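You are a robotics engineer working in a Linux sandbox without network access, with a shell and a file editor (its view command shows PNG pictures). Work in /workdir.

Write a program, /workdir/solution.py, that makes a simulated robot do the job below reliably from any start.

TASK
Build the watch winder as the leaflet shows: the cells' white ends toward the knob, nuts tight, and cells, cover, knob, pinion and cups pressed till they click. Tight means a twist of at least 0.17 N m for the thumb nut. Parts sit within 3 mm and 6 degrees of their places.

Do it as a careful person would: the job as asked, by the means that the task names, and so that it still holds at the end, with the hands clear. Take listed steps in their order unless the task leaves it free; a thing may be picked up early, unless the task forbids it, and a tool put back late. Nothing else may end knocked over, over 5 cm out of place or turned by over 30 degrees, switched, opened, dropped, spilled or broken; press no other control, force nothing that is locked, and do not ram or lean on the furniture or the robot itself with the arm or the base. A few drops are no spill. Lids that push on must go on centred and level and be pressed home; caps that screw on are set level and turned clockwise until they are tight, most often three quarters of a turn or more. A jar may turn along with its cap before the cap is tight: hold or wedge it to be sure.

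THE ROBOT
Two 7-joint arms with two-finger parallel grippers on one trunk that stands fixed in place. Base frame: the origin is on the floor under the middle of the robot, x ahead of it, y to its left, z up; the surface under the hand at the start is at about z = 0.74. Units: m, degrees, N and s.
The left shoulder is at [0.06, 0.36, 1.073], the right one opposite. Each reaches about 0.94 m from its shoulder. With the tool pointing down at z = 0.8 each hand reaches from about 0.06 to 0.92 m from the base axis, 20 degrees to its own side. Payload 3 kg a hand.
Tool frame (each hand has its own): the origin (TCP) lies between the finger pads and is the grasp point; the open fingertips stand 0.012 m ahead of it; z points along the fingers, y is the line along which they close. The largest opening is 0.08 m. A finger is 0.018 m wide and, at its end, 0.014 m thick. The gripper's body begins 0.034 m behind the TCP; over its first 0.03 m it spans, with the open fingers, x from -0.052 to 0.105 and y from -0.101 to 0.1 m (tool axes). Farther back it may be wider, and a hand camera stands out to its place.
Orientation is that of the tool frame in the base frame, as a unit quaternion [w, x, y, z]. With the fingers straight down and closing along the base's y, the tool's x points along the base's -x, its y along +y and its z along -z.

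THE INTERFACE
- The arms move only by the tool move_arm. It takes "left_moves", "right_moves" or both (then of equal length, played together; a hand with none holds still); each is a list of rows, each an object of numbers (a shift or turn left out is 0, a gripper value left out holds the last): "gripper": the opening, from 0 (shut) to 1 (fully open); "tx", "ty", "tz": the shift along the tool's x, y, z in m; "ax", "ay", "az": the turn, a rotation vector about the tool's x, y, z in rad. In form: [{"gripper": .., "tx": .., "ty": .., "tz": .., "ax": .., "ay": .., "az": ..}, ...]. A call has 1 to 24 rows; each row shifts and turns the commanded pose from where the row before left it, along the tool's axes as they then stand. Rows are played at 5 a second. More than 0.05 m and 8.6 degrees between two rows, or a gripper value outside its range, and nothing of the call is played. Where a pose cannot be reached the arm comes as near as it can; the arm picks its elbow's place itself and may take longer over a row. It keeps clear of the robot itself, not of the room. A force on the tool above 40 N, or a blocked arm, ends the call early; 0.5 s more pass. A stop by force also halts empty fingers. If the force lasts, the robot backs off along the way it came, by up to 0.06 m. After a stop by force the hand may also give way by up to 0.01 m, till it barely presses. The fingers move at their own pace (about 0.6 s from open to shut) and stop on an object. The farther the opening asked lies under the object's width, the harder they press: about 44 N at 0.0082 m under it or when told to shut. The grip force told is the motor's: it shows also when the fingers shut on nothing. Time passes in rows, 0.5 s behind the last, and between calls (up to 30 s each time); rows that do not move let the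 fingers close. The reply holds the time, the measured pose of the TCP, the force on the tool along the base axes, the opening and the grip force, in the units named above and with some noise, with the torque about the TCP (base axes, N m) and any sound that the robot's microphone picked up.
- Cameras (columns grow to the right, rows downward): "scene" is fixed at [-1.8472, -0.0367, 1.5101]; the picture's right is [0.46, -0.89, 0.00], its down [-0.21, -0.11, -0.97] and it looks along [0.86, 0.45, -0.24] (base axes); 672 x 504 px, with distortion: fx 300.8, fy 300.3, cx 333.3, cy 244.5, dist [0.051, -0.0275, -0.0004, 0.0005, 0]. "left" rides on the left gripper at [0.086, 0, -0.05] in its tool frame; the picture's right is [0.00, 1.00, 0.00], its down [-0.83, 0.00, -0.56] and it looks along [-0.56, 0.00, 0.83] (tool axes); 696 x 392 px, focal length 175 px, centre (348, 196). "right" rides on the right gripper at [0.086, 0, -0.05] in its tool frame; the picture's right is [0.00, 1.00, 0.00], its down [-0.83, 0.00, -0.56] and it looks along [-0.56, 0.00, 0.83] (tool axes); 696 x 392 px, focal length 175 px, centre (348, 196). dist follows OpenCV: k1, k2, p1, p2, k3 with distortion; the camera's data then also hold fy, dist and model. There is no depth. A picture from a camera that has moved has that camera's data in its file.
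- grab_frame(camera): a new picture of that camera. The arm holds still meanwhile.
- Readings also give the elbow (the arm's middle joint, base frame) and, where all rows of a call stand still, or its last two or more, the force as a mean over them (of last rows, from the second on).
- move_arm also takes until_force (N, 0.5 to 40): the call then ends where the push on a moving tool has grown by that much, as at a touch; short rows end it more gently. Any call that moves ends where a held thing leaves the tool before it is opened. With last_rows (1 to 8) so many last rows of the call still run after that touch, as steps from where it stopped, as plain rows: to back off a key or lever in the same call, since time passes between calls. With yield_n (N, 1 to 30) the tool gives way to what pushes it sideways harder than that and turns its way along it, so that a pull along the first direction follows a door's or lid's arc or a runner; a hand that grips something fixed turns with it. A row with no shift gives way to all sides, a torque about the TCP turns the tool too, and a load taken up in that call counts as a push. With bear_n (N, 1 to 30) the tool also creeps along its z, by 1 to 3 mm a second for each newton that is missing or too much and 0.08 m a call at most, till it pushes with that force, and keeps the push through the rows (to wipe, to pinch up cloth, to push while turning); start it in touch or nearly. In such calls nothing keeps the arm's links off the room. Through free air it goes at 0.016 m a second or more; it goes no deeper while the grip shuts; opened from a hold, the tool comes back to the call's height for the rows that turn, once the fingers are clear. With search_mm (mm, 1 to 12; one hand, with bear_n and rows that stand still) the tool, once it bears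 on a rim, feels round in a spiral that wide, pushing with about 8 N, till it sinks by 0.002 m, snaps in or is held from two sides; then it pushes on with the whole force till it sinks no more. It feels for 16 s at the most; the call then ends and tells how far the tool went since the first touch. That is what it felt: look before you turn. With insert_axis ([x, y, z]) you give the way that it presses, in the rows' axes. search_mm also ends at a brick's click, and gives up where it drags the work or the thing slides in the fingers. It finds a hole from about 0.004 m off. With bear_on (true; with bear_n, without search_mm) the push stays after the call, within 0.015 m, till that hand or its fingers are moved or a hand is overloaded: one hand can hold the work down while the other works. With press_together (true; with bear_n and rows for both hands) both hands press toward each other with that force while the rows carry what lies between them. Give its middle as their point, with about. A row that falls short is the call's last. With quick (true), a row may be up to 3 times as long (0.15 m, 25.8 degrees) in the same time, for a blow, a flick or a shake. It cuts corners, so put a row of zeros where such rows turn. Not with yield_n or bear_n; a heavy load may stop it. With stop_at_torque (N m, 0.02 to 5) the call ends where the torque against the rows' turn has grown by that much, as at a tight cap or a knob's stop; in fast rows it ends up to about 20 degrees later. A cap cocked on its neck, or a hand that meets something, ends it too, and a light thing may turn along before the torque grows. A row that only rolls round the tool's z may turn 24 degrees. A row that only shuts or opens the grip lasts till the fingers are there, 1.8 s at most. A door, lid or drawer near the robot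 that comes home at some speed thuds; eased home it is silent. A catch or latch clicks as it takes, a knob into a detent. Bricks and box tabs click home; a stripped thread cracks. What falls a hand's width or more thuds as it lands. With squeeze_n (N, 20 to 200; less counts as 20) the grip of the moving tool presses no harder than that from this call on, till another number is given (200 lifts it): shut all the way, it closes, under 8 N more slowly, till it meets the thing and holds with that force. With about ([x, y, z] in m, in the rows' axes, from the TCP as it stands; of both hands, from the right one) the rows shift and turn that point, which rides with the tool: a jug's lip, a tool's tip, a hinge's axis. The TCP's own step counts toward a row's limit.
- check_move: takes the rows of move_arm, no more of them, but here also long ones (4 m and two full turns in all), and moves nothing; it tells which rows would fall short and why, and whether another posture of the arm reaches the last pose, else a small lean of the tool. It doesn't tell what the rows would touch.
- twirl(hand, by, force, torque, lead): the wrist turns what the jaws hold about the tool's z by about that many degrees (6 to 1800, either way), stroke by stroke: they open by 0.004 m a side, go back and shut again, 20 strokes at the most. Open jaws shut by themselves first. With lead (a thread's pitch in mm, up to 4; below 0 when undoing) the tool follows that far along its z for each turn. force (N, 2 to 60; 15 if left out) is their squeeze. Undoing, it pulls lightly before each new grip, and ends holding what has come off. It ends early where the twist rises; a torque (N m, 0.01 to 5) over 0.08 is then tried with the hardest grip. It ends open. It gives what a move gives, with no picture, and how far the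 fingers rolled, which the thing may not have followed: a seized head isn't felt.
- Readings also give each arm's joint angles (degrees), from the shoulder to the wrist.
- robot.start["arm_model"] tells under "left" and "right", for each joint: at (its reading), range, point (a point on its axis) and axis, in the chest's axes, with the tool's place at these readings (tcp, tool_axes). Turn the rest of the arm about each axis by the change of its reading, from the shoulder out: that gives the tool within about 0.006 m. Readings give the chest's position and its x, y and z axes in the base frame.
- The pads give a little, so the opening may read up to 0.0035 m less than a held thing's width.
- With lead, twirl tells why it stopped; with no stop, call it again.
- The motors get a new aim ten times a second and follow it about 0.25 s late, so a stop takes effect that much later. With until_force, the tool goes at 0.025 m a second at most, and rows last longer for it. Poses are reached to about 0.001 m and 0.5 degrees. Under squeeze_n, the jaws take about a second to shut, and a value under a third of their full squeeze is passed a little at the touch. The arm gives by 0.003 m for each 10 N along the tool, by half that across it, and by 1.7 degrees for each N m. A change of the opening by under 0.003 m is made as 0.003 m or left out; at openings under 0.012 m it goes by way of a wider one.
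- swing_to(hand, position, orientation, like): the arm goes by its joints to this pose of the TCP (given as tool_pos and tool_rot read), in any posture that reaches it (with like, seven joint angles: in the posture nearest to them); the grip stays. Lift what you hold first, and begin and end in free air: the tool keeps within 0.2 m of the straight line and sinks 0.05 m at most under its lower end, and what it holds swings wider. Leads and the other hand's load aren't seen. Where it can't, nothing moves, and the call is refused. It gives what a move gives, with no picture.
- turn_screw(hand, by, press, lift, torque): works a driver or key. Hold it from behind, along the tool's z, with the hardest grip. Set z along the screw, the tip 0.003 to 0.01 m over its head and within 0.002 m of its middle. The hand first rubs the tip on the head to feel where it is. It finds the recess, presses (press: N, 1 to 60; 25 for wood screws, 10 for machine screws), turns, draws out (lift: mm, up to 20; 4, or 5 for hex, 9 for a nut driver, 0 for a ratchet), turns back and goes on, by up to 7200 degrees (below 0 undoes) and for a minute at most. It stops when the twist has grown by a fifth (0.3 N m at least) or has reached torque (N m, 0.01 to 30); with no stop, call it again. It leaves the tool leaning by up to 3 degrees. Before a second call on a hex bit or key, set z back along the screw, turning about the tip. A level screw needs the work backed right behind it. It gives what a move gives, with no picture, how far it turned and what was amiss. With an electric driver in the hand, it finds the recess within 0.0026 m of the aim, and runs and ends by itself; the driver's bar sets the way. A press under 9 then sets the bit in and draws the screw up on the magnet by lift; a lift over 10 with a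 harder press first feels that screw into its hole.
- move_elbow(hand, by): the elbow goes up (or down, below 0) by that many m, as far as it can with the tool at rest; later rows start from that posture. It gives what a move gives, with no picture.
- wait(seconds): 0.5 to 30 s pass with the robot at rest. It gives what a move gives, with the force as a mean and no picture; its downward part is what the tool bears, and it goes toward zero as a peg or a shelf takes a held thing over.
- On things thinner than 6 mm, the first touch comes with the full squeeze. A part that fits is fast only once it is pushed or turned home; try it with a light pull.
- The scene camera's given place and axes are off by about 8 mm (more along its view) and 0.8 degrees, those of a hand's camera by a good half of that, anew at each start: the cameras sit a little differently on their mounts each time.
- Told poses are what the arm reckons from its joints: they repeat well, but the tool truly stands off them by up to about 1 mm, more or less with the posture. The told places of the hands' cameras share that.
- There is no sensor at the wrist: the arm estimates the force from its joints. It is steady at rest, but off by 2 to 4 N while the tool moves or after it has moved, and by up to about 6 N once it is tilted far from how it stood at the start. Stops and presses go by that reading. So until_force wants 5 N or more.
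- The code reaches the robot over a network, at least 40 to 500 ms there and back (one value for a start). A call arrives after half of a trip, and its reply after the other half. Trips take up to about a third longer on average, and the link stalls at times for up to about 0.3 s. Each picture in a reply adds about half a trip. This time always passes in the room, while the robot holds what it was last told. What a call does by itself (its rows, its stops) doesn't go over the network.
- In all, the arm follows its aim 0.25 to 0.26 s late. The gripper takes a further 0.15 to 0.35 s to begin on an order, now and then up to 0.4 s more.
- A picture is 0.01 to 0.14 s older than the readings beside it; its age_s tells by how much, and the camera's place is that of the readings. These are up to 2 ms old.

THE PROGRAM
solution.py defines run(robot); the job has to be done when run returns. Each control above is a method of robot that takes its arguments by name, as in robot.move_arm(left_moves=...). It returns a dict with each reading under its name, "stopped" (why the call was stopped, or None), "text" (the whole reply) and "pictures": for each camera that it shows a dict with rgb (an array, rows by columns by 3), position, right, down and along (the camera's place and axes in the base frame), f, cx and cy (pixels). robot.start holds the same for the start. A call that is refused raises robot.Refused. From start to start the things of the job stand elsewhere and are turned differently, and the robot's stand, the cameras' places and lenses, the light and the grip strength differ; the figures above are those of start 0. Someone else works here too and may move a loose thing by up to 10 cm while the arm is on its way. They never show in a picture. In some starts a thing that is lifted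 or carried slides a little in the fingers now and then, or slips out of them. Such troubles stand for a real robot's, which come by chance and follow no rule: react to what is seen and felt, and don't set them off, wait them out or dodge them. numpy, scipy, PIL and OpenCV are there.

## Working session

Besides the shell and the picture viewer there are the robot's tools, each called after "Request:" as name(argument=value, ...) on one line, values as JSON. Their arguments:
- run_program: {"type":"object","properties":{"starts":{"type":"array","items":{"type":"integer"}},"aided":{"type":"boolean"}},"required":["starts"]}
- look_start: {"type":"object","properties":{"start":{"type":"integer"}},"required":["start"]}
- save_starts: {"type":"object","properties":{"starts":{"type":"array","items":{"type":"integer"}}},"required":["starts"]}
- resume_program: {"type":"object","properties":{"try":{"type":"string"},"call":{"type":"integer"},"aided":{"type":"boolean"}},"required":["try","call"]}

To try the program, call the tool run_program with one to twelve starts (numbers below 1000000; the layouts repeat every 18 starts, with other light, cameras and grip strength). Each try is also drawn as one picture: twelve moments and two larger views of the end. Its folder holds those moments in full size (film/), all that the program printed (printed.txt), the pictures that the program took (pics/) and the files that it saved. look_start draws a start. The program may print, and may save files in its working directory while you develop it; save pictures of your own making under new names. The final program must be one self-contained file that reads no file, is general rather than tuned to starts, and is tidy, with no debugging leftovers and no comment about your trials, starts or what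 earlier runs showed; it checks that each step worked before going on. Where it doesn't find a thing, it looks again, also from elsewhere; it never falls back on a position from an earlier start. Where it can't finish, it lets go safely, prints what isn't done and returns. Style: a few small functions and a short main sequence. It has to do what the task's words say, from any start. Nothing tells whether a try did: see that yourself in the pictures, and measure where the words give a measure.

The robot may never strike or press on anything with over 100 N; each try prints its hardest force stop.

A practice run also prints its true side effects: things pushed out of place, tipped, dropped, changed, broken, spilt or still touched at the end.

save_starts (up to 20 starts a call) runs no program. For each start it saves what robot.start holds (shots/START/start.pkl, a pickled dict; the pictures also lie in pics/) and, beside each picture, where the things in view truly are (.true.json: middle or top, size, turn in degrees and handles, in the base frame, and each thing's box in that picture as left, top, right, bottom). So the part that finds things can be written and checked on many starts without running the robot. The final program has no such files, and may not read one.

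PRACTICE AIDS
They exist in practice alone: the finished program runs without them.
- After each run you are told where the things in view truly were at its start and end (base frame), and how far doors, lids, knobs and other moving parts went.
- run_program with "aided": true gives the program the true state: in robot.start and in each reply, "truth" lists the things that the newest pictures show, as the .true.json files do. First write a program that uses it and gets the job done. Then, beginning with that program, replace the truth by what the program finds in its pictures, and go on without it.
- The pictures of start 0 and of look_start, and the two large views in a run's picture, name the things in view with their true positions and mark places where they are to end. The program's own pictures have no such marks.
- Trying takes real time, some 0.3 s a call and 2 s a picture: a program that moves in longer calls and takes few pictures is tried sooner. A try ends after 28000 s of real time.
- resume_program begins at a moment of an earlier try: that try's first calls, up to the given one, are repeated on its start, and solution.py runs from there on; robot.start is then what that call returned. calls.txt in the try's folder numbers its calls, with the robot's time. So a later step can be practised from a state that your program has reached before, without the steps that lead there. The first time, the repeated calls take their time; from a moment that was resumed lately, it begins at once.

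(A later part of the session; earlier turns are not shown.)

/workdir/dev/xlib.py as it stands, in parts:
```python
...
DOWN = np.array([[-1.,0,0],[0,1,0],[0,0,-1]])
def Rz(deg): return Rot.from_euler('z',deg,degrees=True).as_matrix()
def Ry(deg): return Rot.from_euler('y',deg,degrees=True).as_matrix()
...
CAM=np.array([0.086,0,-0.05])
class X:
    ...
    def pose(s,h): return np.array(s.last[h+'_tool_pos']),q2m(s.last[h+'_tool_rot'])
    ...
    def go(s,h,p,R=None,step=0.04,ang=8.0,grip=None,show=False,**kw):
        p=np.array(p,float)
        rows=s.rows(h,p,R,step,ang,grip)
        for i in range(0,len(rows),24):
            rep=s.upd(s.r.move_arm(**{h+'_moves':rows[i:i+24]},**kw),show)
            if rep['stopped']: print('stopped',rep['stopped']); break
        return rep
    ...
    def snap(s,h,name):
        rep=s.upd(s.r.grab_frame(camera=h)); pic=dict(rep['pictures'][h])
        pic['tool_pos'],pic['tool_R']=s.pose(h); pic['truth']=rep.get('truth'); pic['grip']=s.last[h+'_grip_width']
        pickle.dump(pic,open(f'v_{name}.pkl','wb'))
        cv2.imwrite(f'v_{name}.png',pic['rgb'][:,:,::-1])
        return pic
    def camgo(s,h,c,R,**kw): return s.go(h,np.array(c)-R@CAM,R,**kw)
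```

```bash
cd /workdir/runs/002_start16; ls . film pics | head -80; cat calls.txt | head; python3 -c "
import cv2,numpy as np
im=cv2.imread('v_far.png')[::-1,::-1]
cv2.imwrite('/workdir/pics/far.png',cv2.resize(im,None,fx=2,fy=2,interpolation=cv2.INTER_CUBIC))
"
```

```text
.:
calls.txt
film
film.png
pics
printed.txt
solution.py
v_far.pkl
v_far.png
v_l00.pkl
v_l00.png
v_l01.pkl
v_l01.png
v_l02.pkl
v_l02.png
v_l10.pkl
v_l10.png
v_l11.pkl
v_l11.png
v_l12.pkl
v_l12.png
v_l20.pkl
v_l20.png
v_l21.pkl
v_l21.png
v_l22.pkl
v_l22.png

film:
00_0s.png
01_0s.png
02_7s.png
03_7s.png
04_7s.png
05_14s.png
06_14s.png
07_21s.png
08_21s.png
09_21s.png
10_25s.png
11_25s.png

pics:
000_left.json
000_left.png
000_right.json
000_right.png
000_scene.json
000_scene.png
003_right.json
003_right.png
006_right.json
006_right.png
008_right.json
008_right.png
010_right.json
010_right.png
013_right.json
013_right.png
015_right.json
015_right.png
017_right.json
017_right.png
020_right.json
020_right.png
022_right.json
022_right.png
024_right.json
024_right.png
1 2.2 s move_arm
2 4.9 s move_arm
3 5.0 s grab_frame
4 7.2 s move_arm
5 7.3 s grab_frame
6 9.8 s move_arm
7 9.8 s grab_frame
8 11.4 s move_arm
9 11.5 s grab_frame
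10 14.3 s move_arm
```

View /workdir/pics/far.png

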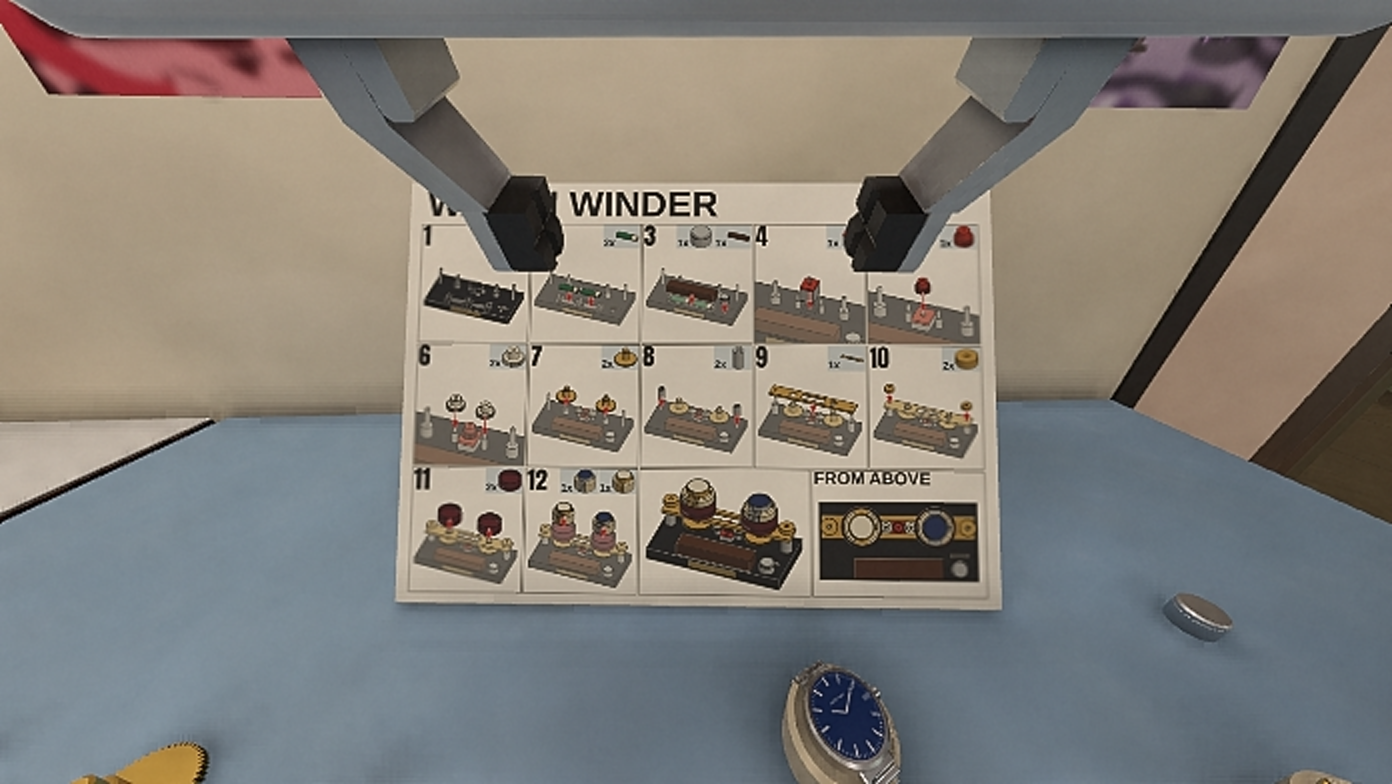

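```bash
cd /workdir/runs/002_start16; python3 -c "
import cv2,numpy as np
for i in range(3):
    ims=[cv2.resize(cv2.imread(f'v_l{i}{j}.png')[::-1,::-1][120:330,200:500],None,fx=4.5,fy=4.5,interpolation=cv2.INTER_CUBIC) for j in range(3)]
    for j in range(3): cv2.imwrite(f'/workdir/pics/l{i}{j}.png',ims[j])
"
```

```text
(no output)
```

View /workdir/pics/l01.png

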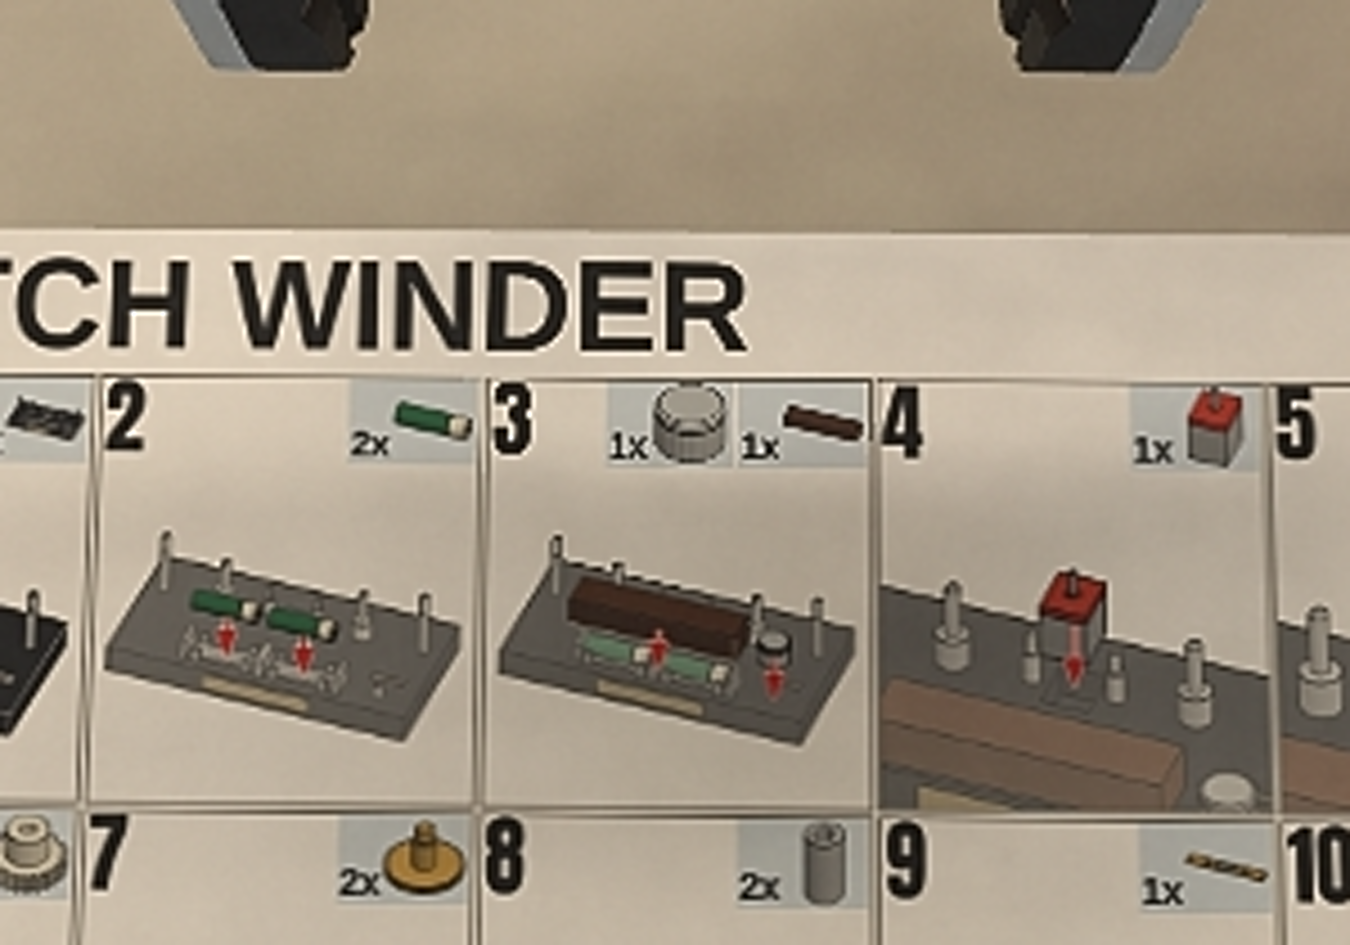

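View /workdir/pics/l22.png

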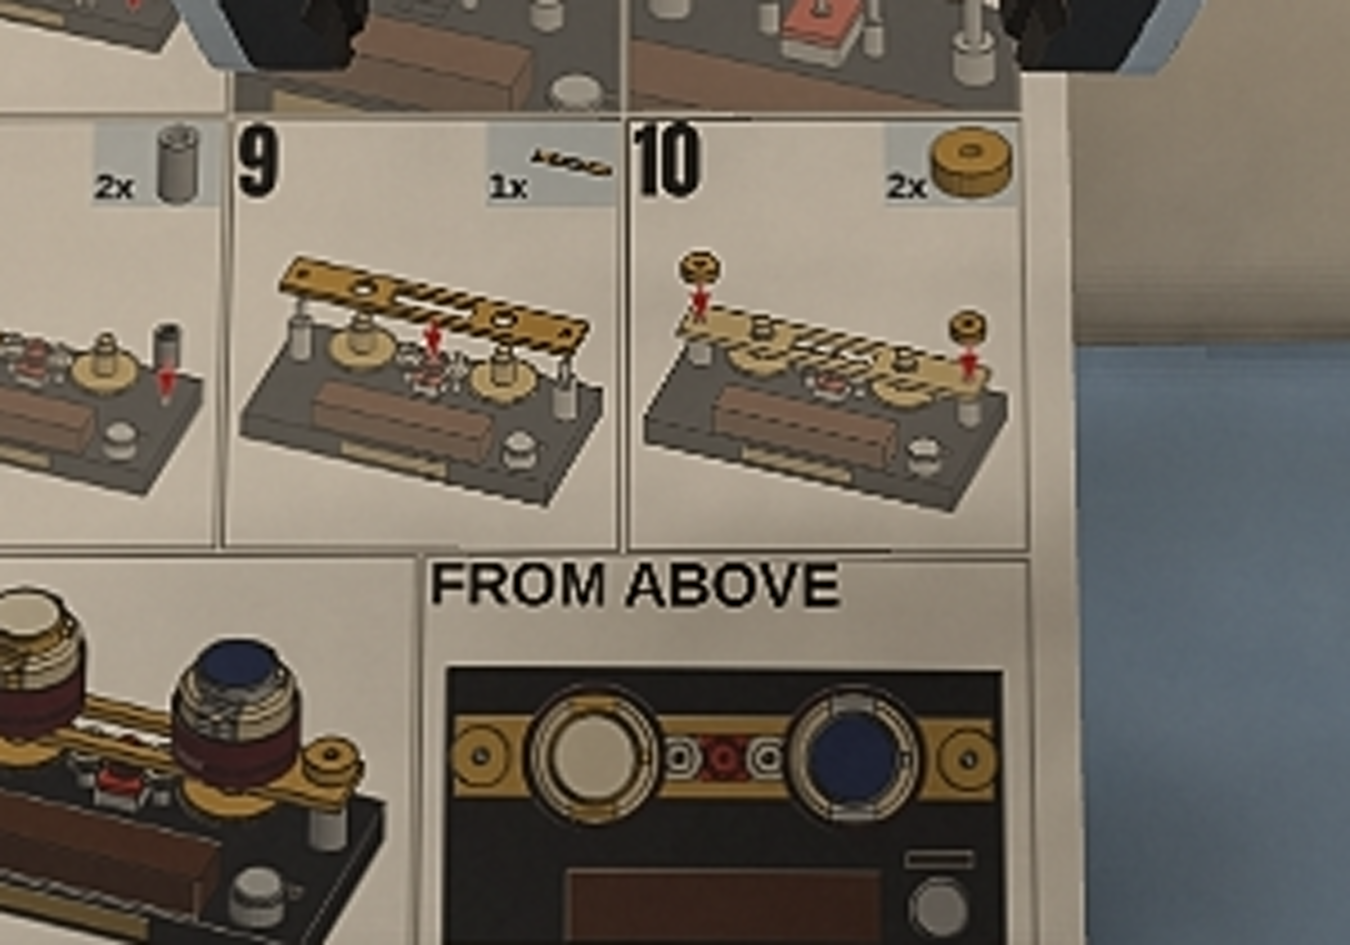

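```bash
cd /workdir/runs/002_start16; python3 -c "
import cv2,numpy as np
a=cv2.imread('v_l20.png')[::-1,::-1][135:370,240:560]
b=cv2.imread('v_l22.png')[::-1,::-1][235:360,170:450]
cv2.imwrite('/workdir/pics/a.png',cv2.resize(a,None,fx=4,fy=4,interpolation=cv2.INTER_CUBIC))
cv2.imwrite('/workdir/pics/b.png',cv2.resize(b,None,fx=5,fy=5,interpolation=cv2.INTER_CUBIC))
"
```

```text
(no output)
```

View /workdir/pics/a.png

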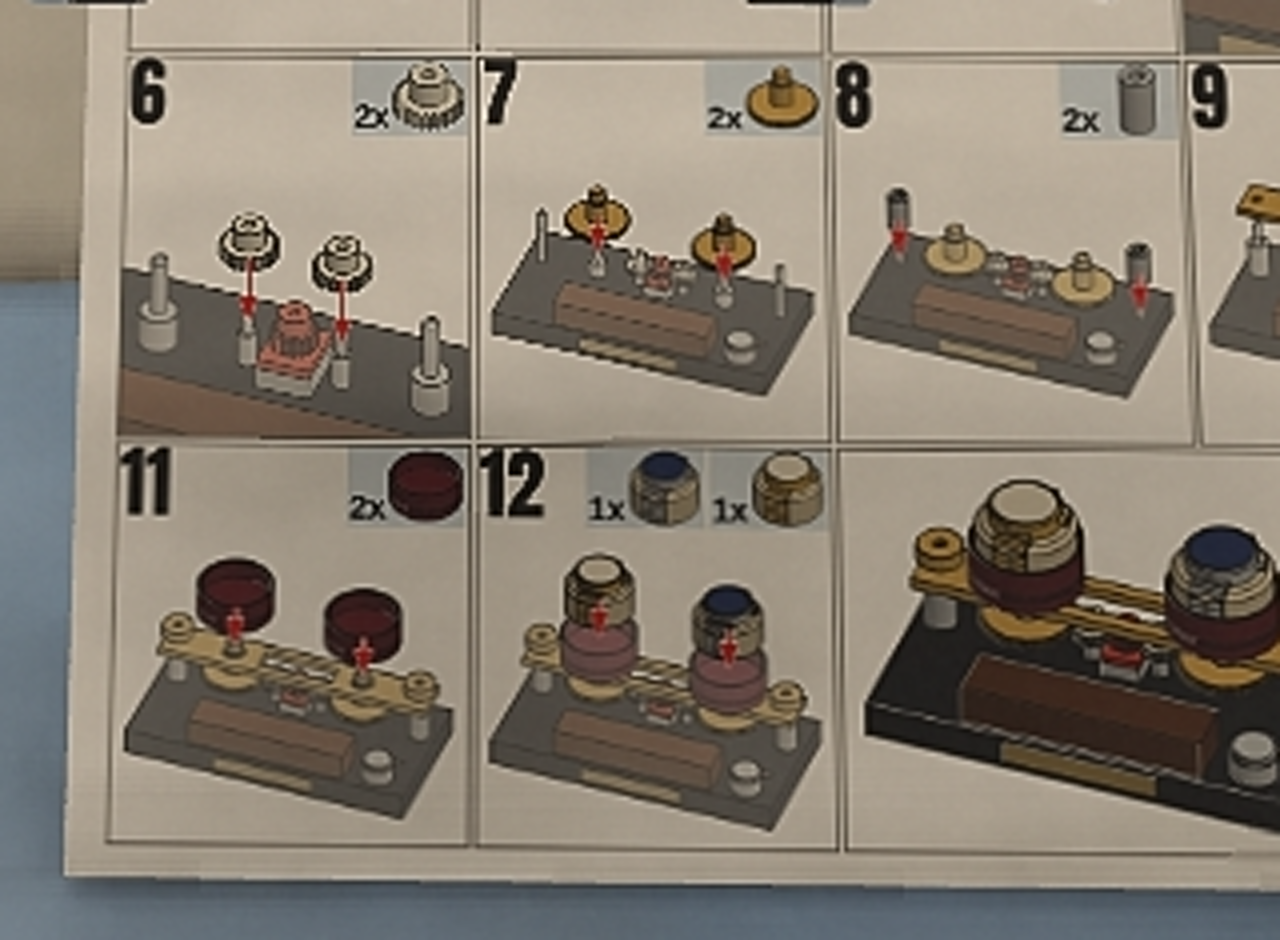

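View /workdir/pics/b.png

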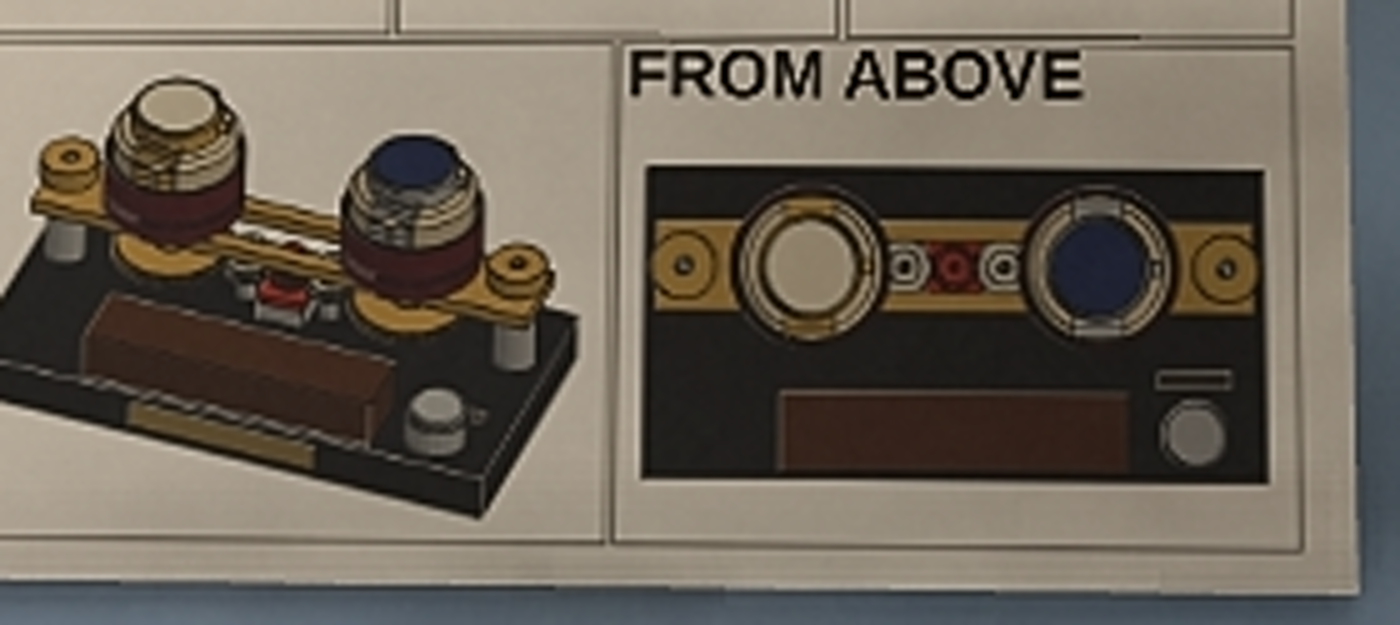

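```bash
cd /workdir/dev; cat > t2.py <<'EOF'
def run(robot):
    x=X(robot)
    x.go('left',[0.45,0.5,1.05],DOWN)
    T={}
    for t in x.truth: T.setdefault(t['name'],[]).append(t)
    b=T['winder base'][0]; c=np.array(b['centre']); c[2]=0.76
    def view(h,name,c,yaw,pitch,d):
        R=Rz(yaw)@Ry(pitch)@DOWN
        al=R@np.array([-0.563,0,0.826])
        x.camgo(h,np.array(c)-al*d,R); 
        p,Rm=x.pose(h); print(name,np.round(p,4), np.round(p-(np.array(c)-al*d-R@CAM),4), x.last[h+'_joint angles'])
        x.snap(h,name)
    view('right','b_top',c,0,34,0.17)
    view('right','b_0',c,0,0,0.20)
    view('right','b_0n',c,0,0,0.18)
    view('right','b_45',c,45,0,0.19)
    view('right','b_90',c,90,0,0.19)
    view('right','b_m45',c,-45,0,0.19)
    view('right','b_m90',c,-90,0,0.19)
    view('right','b_0b',c,0,0,0.2)
    for k,(u,v) in enumerate([(0.03,0),(0.03,0.05),(0.03,-0.07),(-0.03,-0.06),(-0.03,0.06)]):
        view('right',f'b_c{k}',c+[-u,v,0],0,10,0.14+0.03*(u<0))
    view('right','b_0c',c,0,0,0.3)
    for n in ['gold watch','silver watch','watch cup','thumb nut','speed knob','brass bridge']:
        cc=np.array(T[n][0]['centre'])
        view('right','up',cc,0,0,0.3)
        view('right',n.replace(' ','_')+'_a',cc,0,0,0.14)
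        if n!='brass bridge': view('right',n.replace(' ','_')+'_b',cc,0,-20,0.14)
        view('right',n.replace(' ','_')+'_c',cc,0,30,0.14)
        view('right','up',cc,0,0,0.3)
    x.go('right',[0.45,-0.45,1.05],DOWN)
    for n in ['motor','large gear','spacer','cell','cell cover']:
        cc=np.array(T[n][0]['centre'])
        view('left','up',cc,0,0,0.3)
        view('left',n.replace(' ','_')+'_a',cc,0,0,0.14)
        view('left',n.replace(' ','_')+'_b',cc,0,-20,0.14)
        view('left',n.replace(' ','_')+'_c',cc,0,30,0.14)
        view('left','up',cc,0,0,0.3)
    print(x.last['text'])
EOF
cat xlib.py t2.py > ../solution.py
```

```text
(no output)
```

Request:
run_program(starts=[16], aided=true)

```text
start 16: the program ran to its end; ended at 140 s after 138 calls; force stops 0; side effects: none; picture: runs/003_start16/film.png
truly, at the start (base frame, m): winder base middle [0.51, -0.115, 0.775], turned 92.0 degrees; motor middle [0.608, 0.137, 0.759], turned -22.0 degrees; large gear middle [0.631, 0.353, 0.756], turned -141.0 degrees; spacer middle [0.493, 0.48, 0.754], turned 82.0 degrees; large gear middle [0.625, 0.239, 0.756], turned 171.0 degrees; brass bridge middle [0.374, -0.053, 0.757], turned -74.0 degrees; gold watch middle [0.586, -0.299, 0.758], turned 24.0 degrees; silver watch middle [0.636, -0.096, 0.758], turned -66.0 degrees; cell middle [0.474, 0.386, 0.747], turned -32.0 degrees; cell middle [0.462, 0.166, 0.747], turned 34.0 degrees; cell cover middle [0.506, 0.286, 0.75], turned -97.0 degrees; watch cup middle [0.44, -0.439, 0.754], turned 83.0 degrees; thumb nut middle [0.53, -0.418, 0.747], turned 136.0 degrees; speed knob middle [0.686, -0.361, 0.748], turned -25.0 degrees; leaflet middle [0.805, -0.032, 0.873],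 turned -93.0 degrees; bridge rest middle [0.374, -0.053, 0.747], turned -74.0 degrees
truly, at the end (base frame, m): winder base middle [0.51, -0.115, 0.775], turned 92.0 degrees; motor middle [0.608, 0.137, 0.759], turned -22.0 degrees; small gear middle [0.329, 0.206, 0.747], turned -76.0 degrees; large gear middle [0.631, 0.353, 0.756], turned -141.0 degrees; spacer middle [0.493, 0.48, 0.754], turned 82.0 degrees; small gear middle [0.331, 0.106, 0.747], turned 28.0 degrees; large gear middle [0.625, 0.239, 0.756], turned 171.0 degrees; spacer middle [0.335, 0.278, 0.754], turned 110.0 degrees; brass bridge middle [0.374, -0.053, 0.757], turned -74.0 degrees; gold watch middle [0.586, -0.299, 0.758], turned 24.0 degrees; silver watch middle [0.659, -0.038, 0.758], turned -67.0 degrees; cell middle [0.474, 0.386, 0.747], turned -32.0 degrees; cell middle [0.462, 0.166, 0.747], turned 34.0 degrees; cell cover middle [0.506, 0.286, 0.75], turned -97.0 degrees; red pinion middle [0.406, 0.387, 0.747], turned 59.0 degrees; thumb nut middle [0.334, -0.234, 0.747], turned -1.0 degrees
 [0.5257 0.1369 0.9567] [ 0.0006 -0.0001 -0.0001] [12.0, 3.9, 13.6, 132.2, -1.5, 44.2, 26.7]
motor_a [0.6151 0.1368 0.8254] [-0.0001 -0.0002  0.0008] [12.3, 30.2, 9.5, 116.4, -8.2, 34.0, 27.4]
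motor_b [0.5929 0.1374 0.8231] [ 0.0006  0.0004 -0.    ] [33.0, 26.7, -12.6, 131.3, -28.4, 4.2, 50.8]
motor_c [0.6469 0.1368 0.8121] [-0.0001 -0.0002 -0.0002] [8.3, 51.6, 13.5, 78.1, -1.2, 79.7, 19.7]
up [0.5256 0.1362 0.9566] [ 0.0005 -0.0008 -0.0002] [9.0, 3.9, 16.7, 132.3, -1.6, 44.1, 27.2]
up [0.5495 0.3529 0.9548] [ 0.0014 -0.0001  0.001 ] [-3.5, -0.1, 4.2, 137.5, 0.4, 42.9, 0.0]
large_gear_a [0.6383 0.3537 0.8217] [0.0001 0.0007 0.0001] [-2.5, 27.9, 3.0, 120.9, -3.2, 31.3, 3.0]
large_gear_b [0.615  0.3531 0.8199] [-0.0003  0.0001 -0.0002] [0.2, 24.7, -0.4, 137.7, -5.8, -2.5, 5.9]
large_gear_c [0.6703 0.3529 0.8097] [ 0.0003 -0.0001  0.0004] [-3.0, 48.8, 4.7, 81.7, -3.4, 79.5, 2.4]
up [0.5491 0.3527 0.953 ] [ 0.001  -0.0003 -0.0008] [-5.5, -0.1, 6.3, 137.9, 0.2, 42.0, 0.6]
up [0.4094 0.48   0.9521] [-0.0007  0.      0.0003] [-14.5, -20.0, -4.8, 159.6, -2.4, 40.2, -16.9]
spacer_a [0.4986 0.4794 0.8202] [-0.0016 -0.0006  0.0006] [-11.9, 14.1, -3.0, 145.7, 2.1, 20.3, -16.9]
spacer_b [0.4778 0.4807 0.8171] [ 0.0005  0.0007 -0.001 ] [-49.5, 17.8, 35.2, 158.0, 21.6, -12.6, -39.2]
spacer_c [0.5314 0.4803 0.8081] [-0.0006  0.0003  0.0008] [-3.3, 30.3, -9.4, 116.6, -1.2, 62.6, -11.8]
up [0.4104 0.4804 0.9516] [ 0.0003  0.0004 -0.0002] [-6.6, -20.1, -13.3, 159.3, -7.4, 40.7, -13.6]
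up [0.3912 0.3858 0.9456] [ 0.0001 -0.0002  0.0008] [-0.4, -26.4, -4.7, 166.2, -3.3, 40.2, -2.2]
cell_a [0.4815 0.3857 0.8121] [ 0.0003 -0.0003 -0.0005] [1.4, 12.2, -4.2, 151.5, 3.5, 16.5, -6.2]
cell_b [0.4585 0.3855 0.812 ] [ 0.0002 -0.0005  0.0009] [-19.2, 14.8, 16.3, 164.9, 7.7, -19.3, -11.7]
cell_c [0.513  0.3865 0.8004] [-0.      0.0005  0.0001] [11.4, 28.1, -14.1, 122.9, 5.9, 59.8, -7.1]
up [0.3912 0.3863 0.9442] [ 0.0001  0.0003 -0.0006] [9.2, -27.0, -15.9, 166.2, -11.0, 40.3, 3.3]
up [0.422  0.2857 0.9481] [-0.0011 -0.0003  0.0003] [18.1, -19.4, -7.0, 159.6, -3.8, 39.7, 14.4]
cell_cover_a [0.5137 0.2857 0.8153] [ 0.0005 -0.0003 -0.0003] [17.1, 15.7, -6.9, 144.4, 6.0, 20.5, 4.9]
cell_cover_b [0.4905 0.2867 0.8136] [ 0.0002  0.0007 -0.0005] [26.3, 16.7, -13.9, 158.7, 3.2, -14.4, 10.4]
cell_cover_c [0.5442 0.2849 0.8038] [-0.0008 -0.0011  0.0005] [12.2, 31.4, -4.8, 114.9, 7.0, 64.0, 2.7]
up [0.4222 0.2871 0.947 ] [-0.0009  0.0011 -0.0008] [14.9, -19.4, -3.8, 160.2, -2.2, 38.6, 12.9]
taken
```

Request:
look_start(start=16)

```text
clock: 0.0
left_tool_pos: [0.665, 0.2166, 1.0859]
left_tool_rot: [0.0, 0.0, 1.0, 0.0]
left_contact_force: [0.0, 0.0, 0.0]
left_ft_torque: [0.0, 0.0, 0.0]
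left_grip_width: 0.0801
left_grasp_force: 0.2
left_joint angles: [9.1, 12.3, 4.6, 100.4, -1.0, 67.4, 14.0]
left_elbow: [0.205, 0.3301, 1.364]
right_tool_pos: [0.5478, -0.2747, 1.0278]
right_tool_rot: [0.0, 0.001, 1.0, 0.0]
right_contact_force: [0.0, 0.0, 0.0]
right_ft_torque: [0.0, 0.0, 0.0]
right_grip_width: 0.0801
right_grasp_force: 0.0
right_joint angles: [5.4, -6.0, 4.4, 132.3, 0.6, 53.7, 9.5]
right_elbow: [0.108, -0.349, 1.3958]
chest position: [-0.0, -0.0001, 1.0729]
chest axes: [[1.0, -0.0004, 0.0], [0.0004, 1.0, 0.0], [0.0, 0.0, 1.0]]
pictures: runs/004_start16/pics/000_scene.png, runs/004_start16/pics/000_right.png, runs/004_start16/pics/000_left.png
```

```bash
cd /workdir/runs/003_start16; head -22 printed.txt; python3 -c "
import cv2,numpy as np
def L(n,f=2.0,box=(150,40,550,300)):
    im=cv2.imread(f'v_{n}.png')[box[1]:box[3],box[0]:box[2]]
    return cv2.resize(im,None,fx=f,fy=f,interpolation=cv2.INTER_CUBIC)
cv2.imwrite('/workdir/pics/a.png',np.vstack([L('b_top',4,(190,110,510,290)),L('b_0n',4,(190,100,510,280))]))
"
```

```text
b_top [ 0.5524 -0.115   0.8411] [-0.0001  0.      0.0007] [12.9, 37.1, 10.8, 99.4, 6.7, 75.6, 19.8]
b_0 [ 0.4839 -0.1153  0.8746] [ 0.0005 -0.0003 -0.0006] [20.2, 9.9, 9.5, 139.6, -4.1, 30.7, 33.0]
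b_0n [ 0.4939 -0.1146  0.859 ] [-0.0008  0.0004  0.0003] [19.7, 13.4, 9.3, 137.8, -3.8, 29.1, 31.9]
b_45 [ 0.4961 -0.1301  0.8666] [ 0.0009 -0.0003 -0.0003] [12.3, 11.8, 14.9, 138.8, -6.4, 29.9, -12.3]
b_90 [ 0.509  -0.1355  0.8673] [-0.001   0.0005  0.0004] [5.3, 13.4, 20.5, 136.8, -9.1, 31.1, -57.1]
b_m45 [ 0.4954 -0.1006  0.8672] [ 0.0002 -0.0004  0.0003] [27.3, 13.1, 3.4, 136.3, -1.6, 30.5, 77.2]
b_m90 [ 0.5104 -0.0938  0.8669] [ 0.0004  0.0002 -0.    ] [33.6, 15.2, -2.9, 132.9, 1.3, 32.0, 119.8]
b_0b [ 0.4835 -0.1151  0.8749] [ 0.0001 -0.0001 -0.0003] [20.9, 9.7, 8.8, 139.9, -2.5, 30.1, 31.5]
b_c0 [ 0.4981 -0.1151  0.8239] [-0.0004 -0.0001  0.0005] [20.4, 21.1, 7.5, 130.3, 3.2, 37.8, 25.1]
b_c1 [ 0.4985 -0.0651  0.8232] [ 0.     -0.0001 -0.0002] [24.1, 24.4, 8.6, 125.0, 2.7, 39.5, 30.2]
b_c2 [ 0.4985 -0.1834  0.8233] [ 0.      0.0016 -0.0001] [15.4, 17.8, 5.6, 135.9, 3.1, 35.7, 17.9]
b_c3 [ 0.5461 -0.1764  0.851 ] [-0.     -0.0014  0.0003] [14.9, 19.8, 5.0, 126.5, 2.5, 43.1, 17.9]
b_c4 [ 0.5456 -0.0551  0.8505] [-0.0005 -0.0001 -0.0002] [23.1, 26.8, 8.2, 115.2, 1.8, 46.8, 29.5]
b_0c [ 0.4274 -0.116   0.9575] [ 0.0003 -0.001  -0.0003] [24.1, -8.4, 9.6, 146.9, 2.3, 41.1, 31.7]
up [ 0.504  -0.2985  0.957 ] [0.0009 0.0005 0.0012] [12.1, -6.7, -4.2, 145.0, -1.4, 42.1, 8.9]
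gold_watch_a [ 0.5926 -0.2983  0.8231] [-0.0006  0.0007 -0.0005] [10.0, 22.8, -3.2, 129.7, 3.2, 27.7, 4.3]
gold_watch_b [ 0.571  -0.2993  0.8231] [ 0.0007 -0.0003  0.001 ] [16.8, 20.8, -9.1, 145.4, -0.3, -6.0, 9.2]
gold_watch_c [ 0.6245 -0.2991  0.8111] [-0.0005 -0.0001 -0.0002] [6.4, 41.2, -1.3, 95.4, 3.7, 73.2, 3.2]
up [ 0.5037 -0.2995  0.9558] [ 0.0006 -0.0005  0.    ] [9.0, -6.8, -1.2, 145.5, -0.5, 41.4, 8.1]
up [ 0.5537 -0.0952  0.9558] [0.0006 0.0008 0.    ] [19.4, 10.5, 9.1, 123.3, -2.4, 46.4, 29.9]
silver_watch_a [ 0.6433 -0.0962  0.8248] [ 0.0001 -0.0002  0.0012] [20.0, 35.5, 4.6, 106.4, -4.1, 38.4, 27.0]
silver_watch_b [ 0.6199 -0.0961  0.8217] [-0.0004 -0.0001 -0.0004] [36.2, 31.2, -11.9, 123.3, -18.9, 8.2, 45.6]
```

View /workdir/pics/a.png

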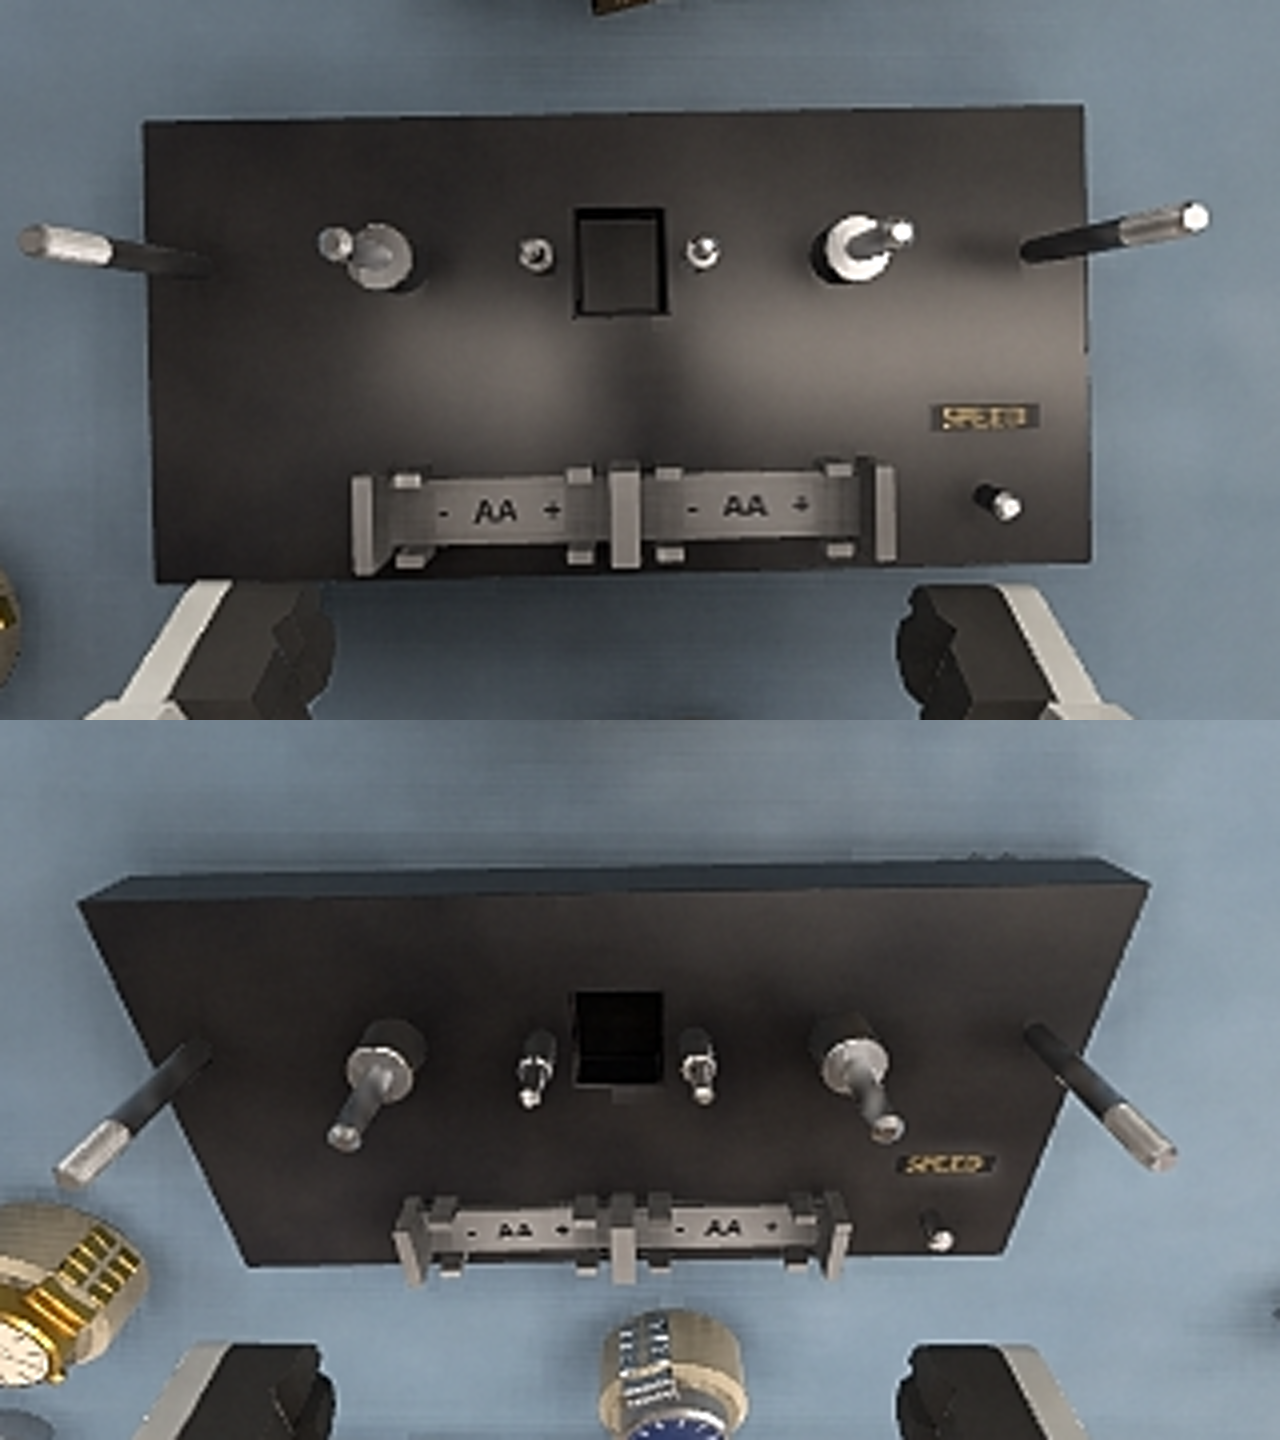

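View /workdir/runs/004_start16/pics/000_right.png

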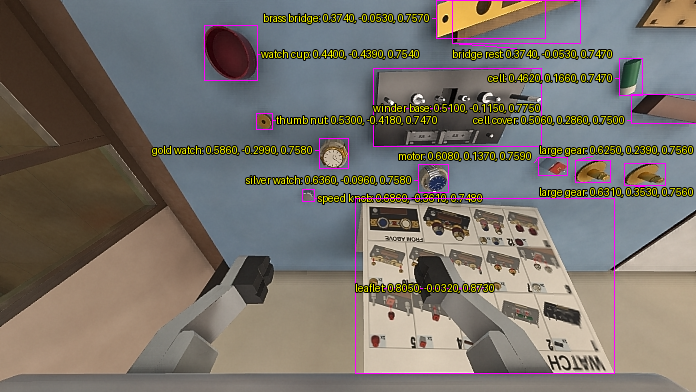

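```bash
cd /workdir/runs/003_start16; python3 -c "
import cv2,numpy as np
def L(n,r=50,sz=330):
    im=cv2.imread(f'v_{n}.png')[196-r:196+r,348-r:348+r]
    return cv2.resize(im,(sz,sz),interpolation=cv2.INTER_CUBIC)
rows=[]
for suf in 'bac':
    rows.append(np.hstack([L('gold_watch_'+suf),L('silver_watch_'+suf),L('watch_cup_'+suf),L('thumb_nut_'+suf,25),L('speed_knob_'+suf,25)]))
cv2.imwrite('/workdir/pics/a.png',np.vstack(rows))
rows=[]
for suf in 'bac':
    rows.append(np.hstack([L('motor_'+suf,35),L('large_gear_'+suf,40),L('spacer_'+suf,30),L('cell_'+suf,40),L('cell_cover_'+suf,95)]))
cv2.imwrite('/workdir/pics/b.png',np.vstack(rows))
"
```

```text
(no output)
```

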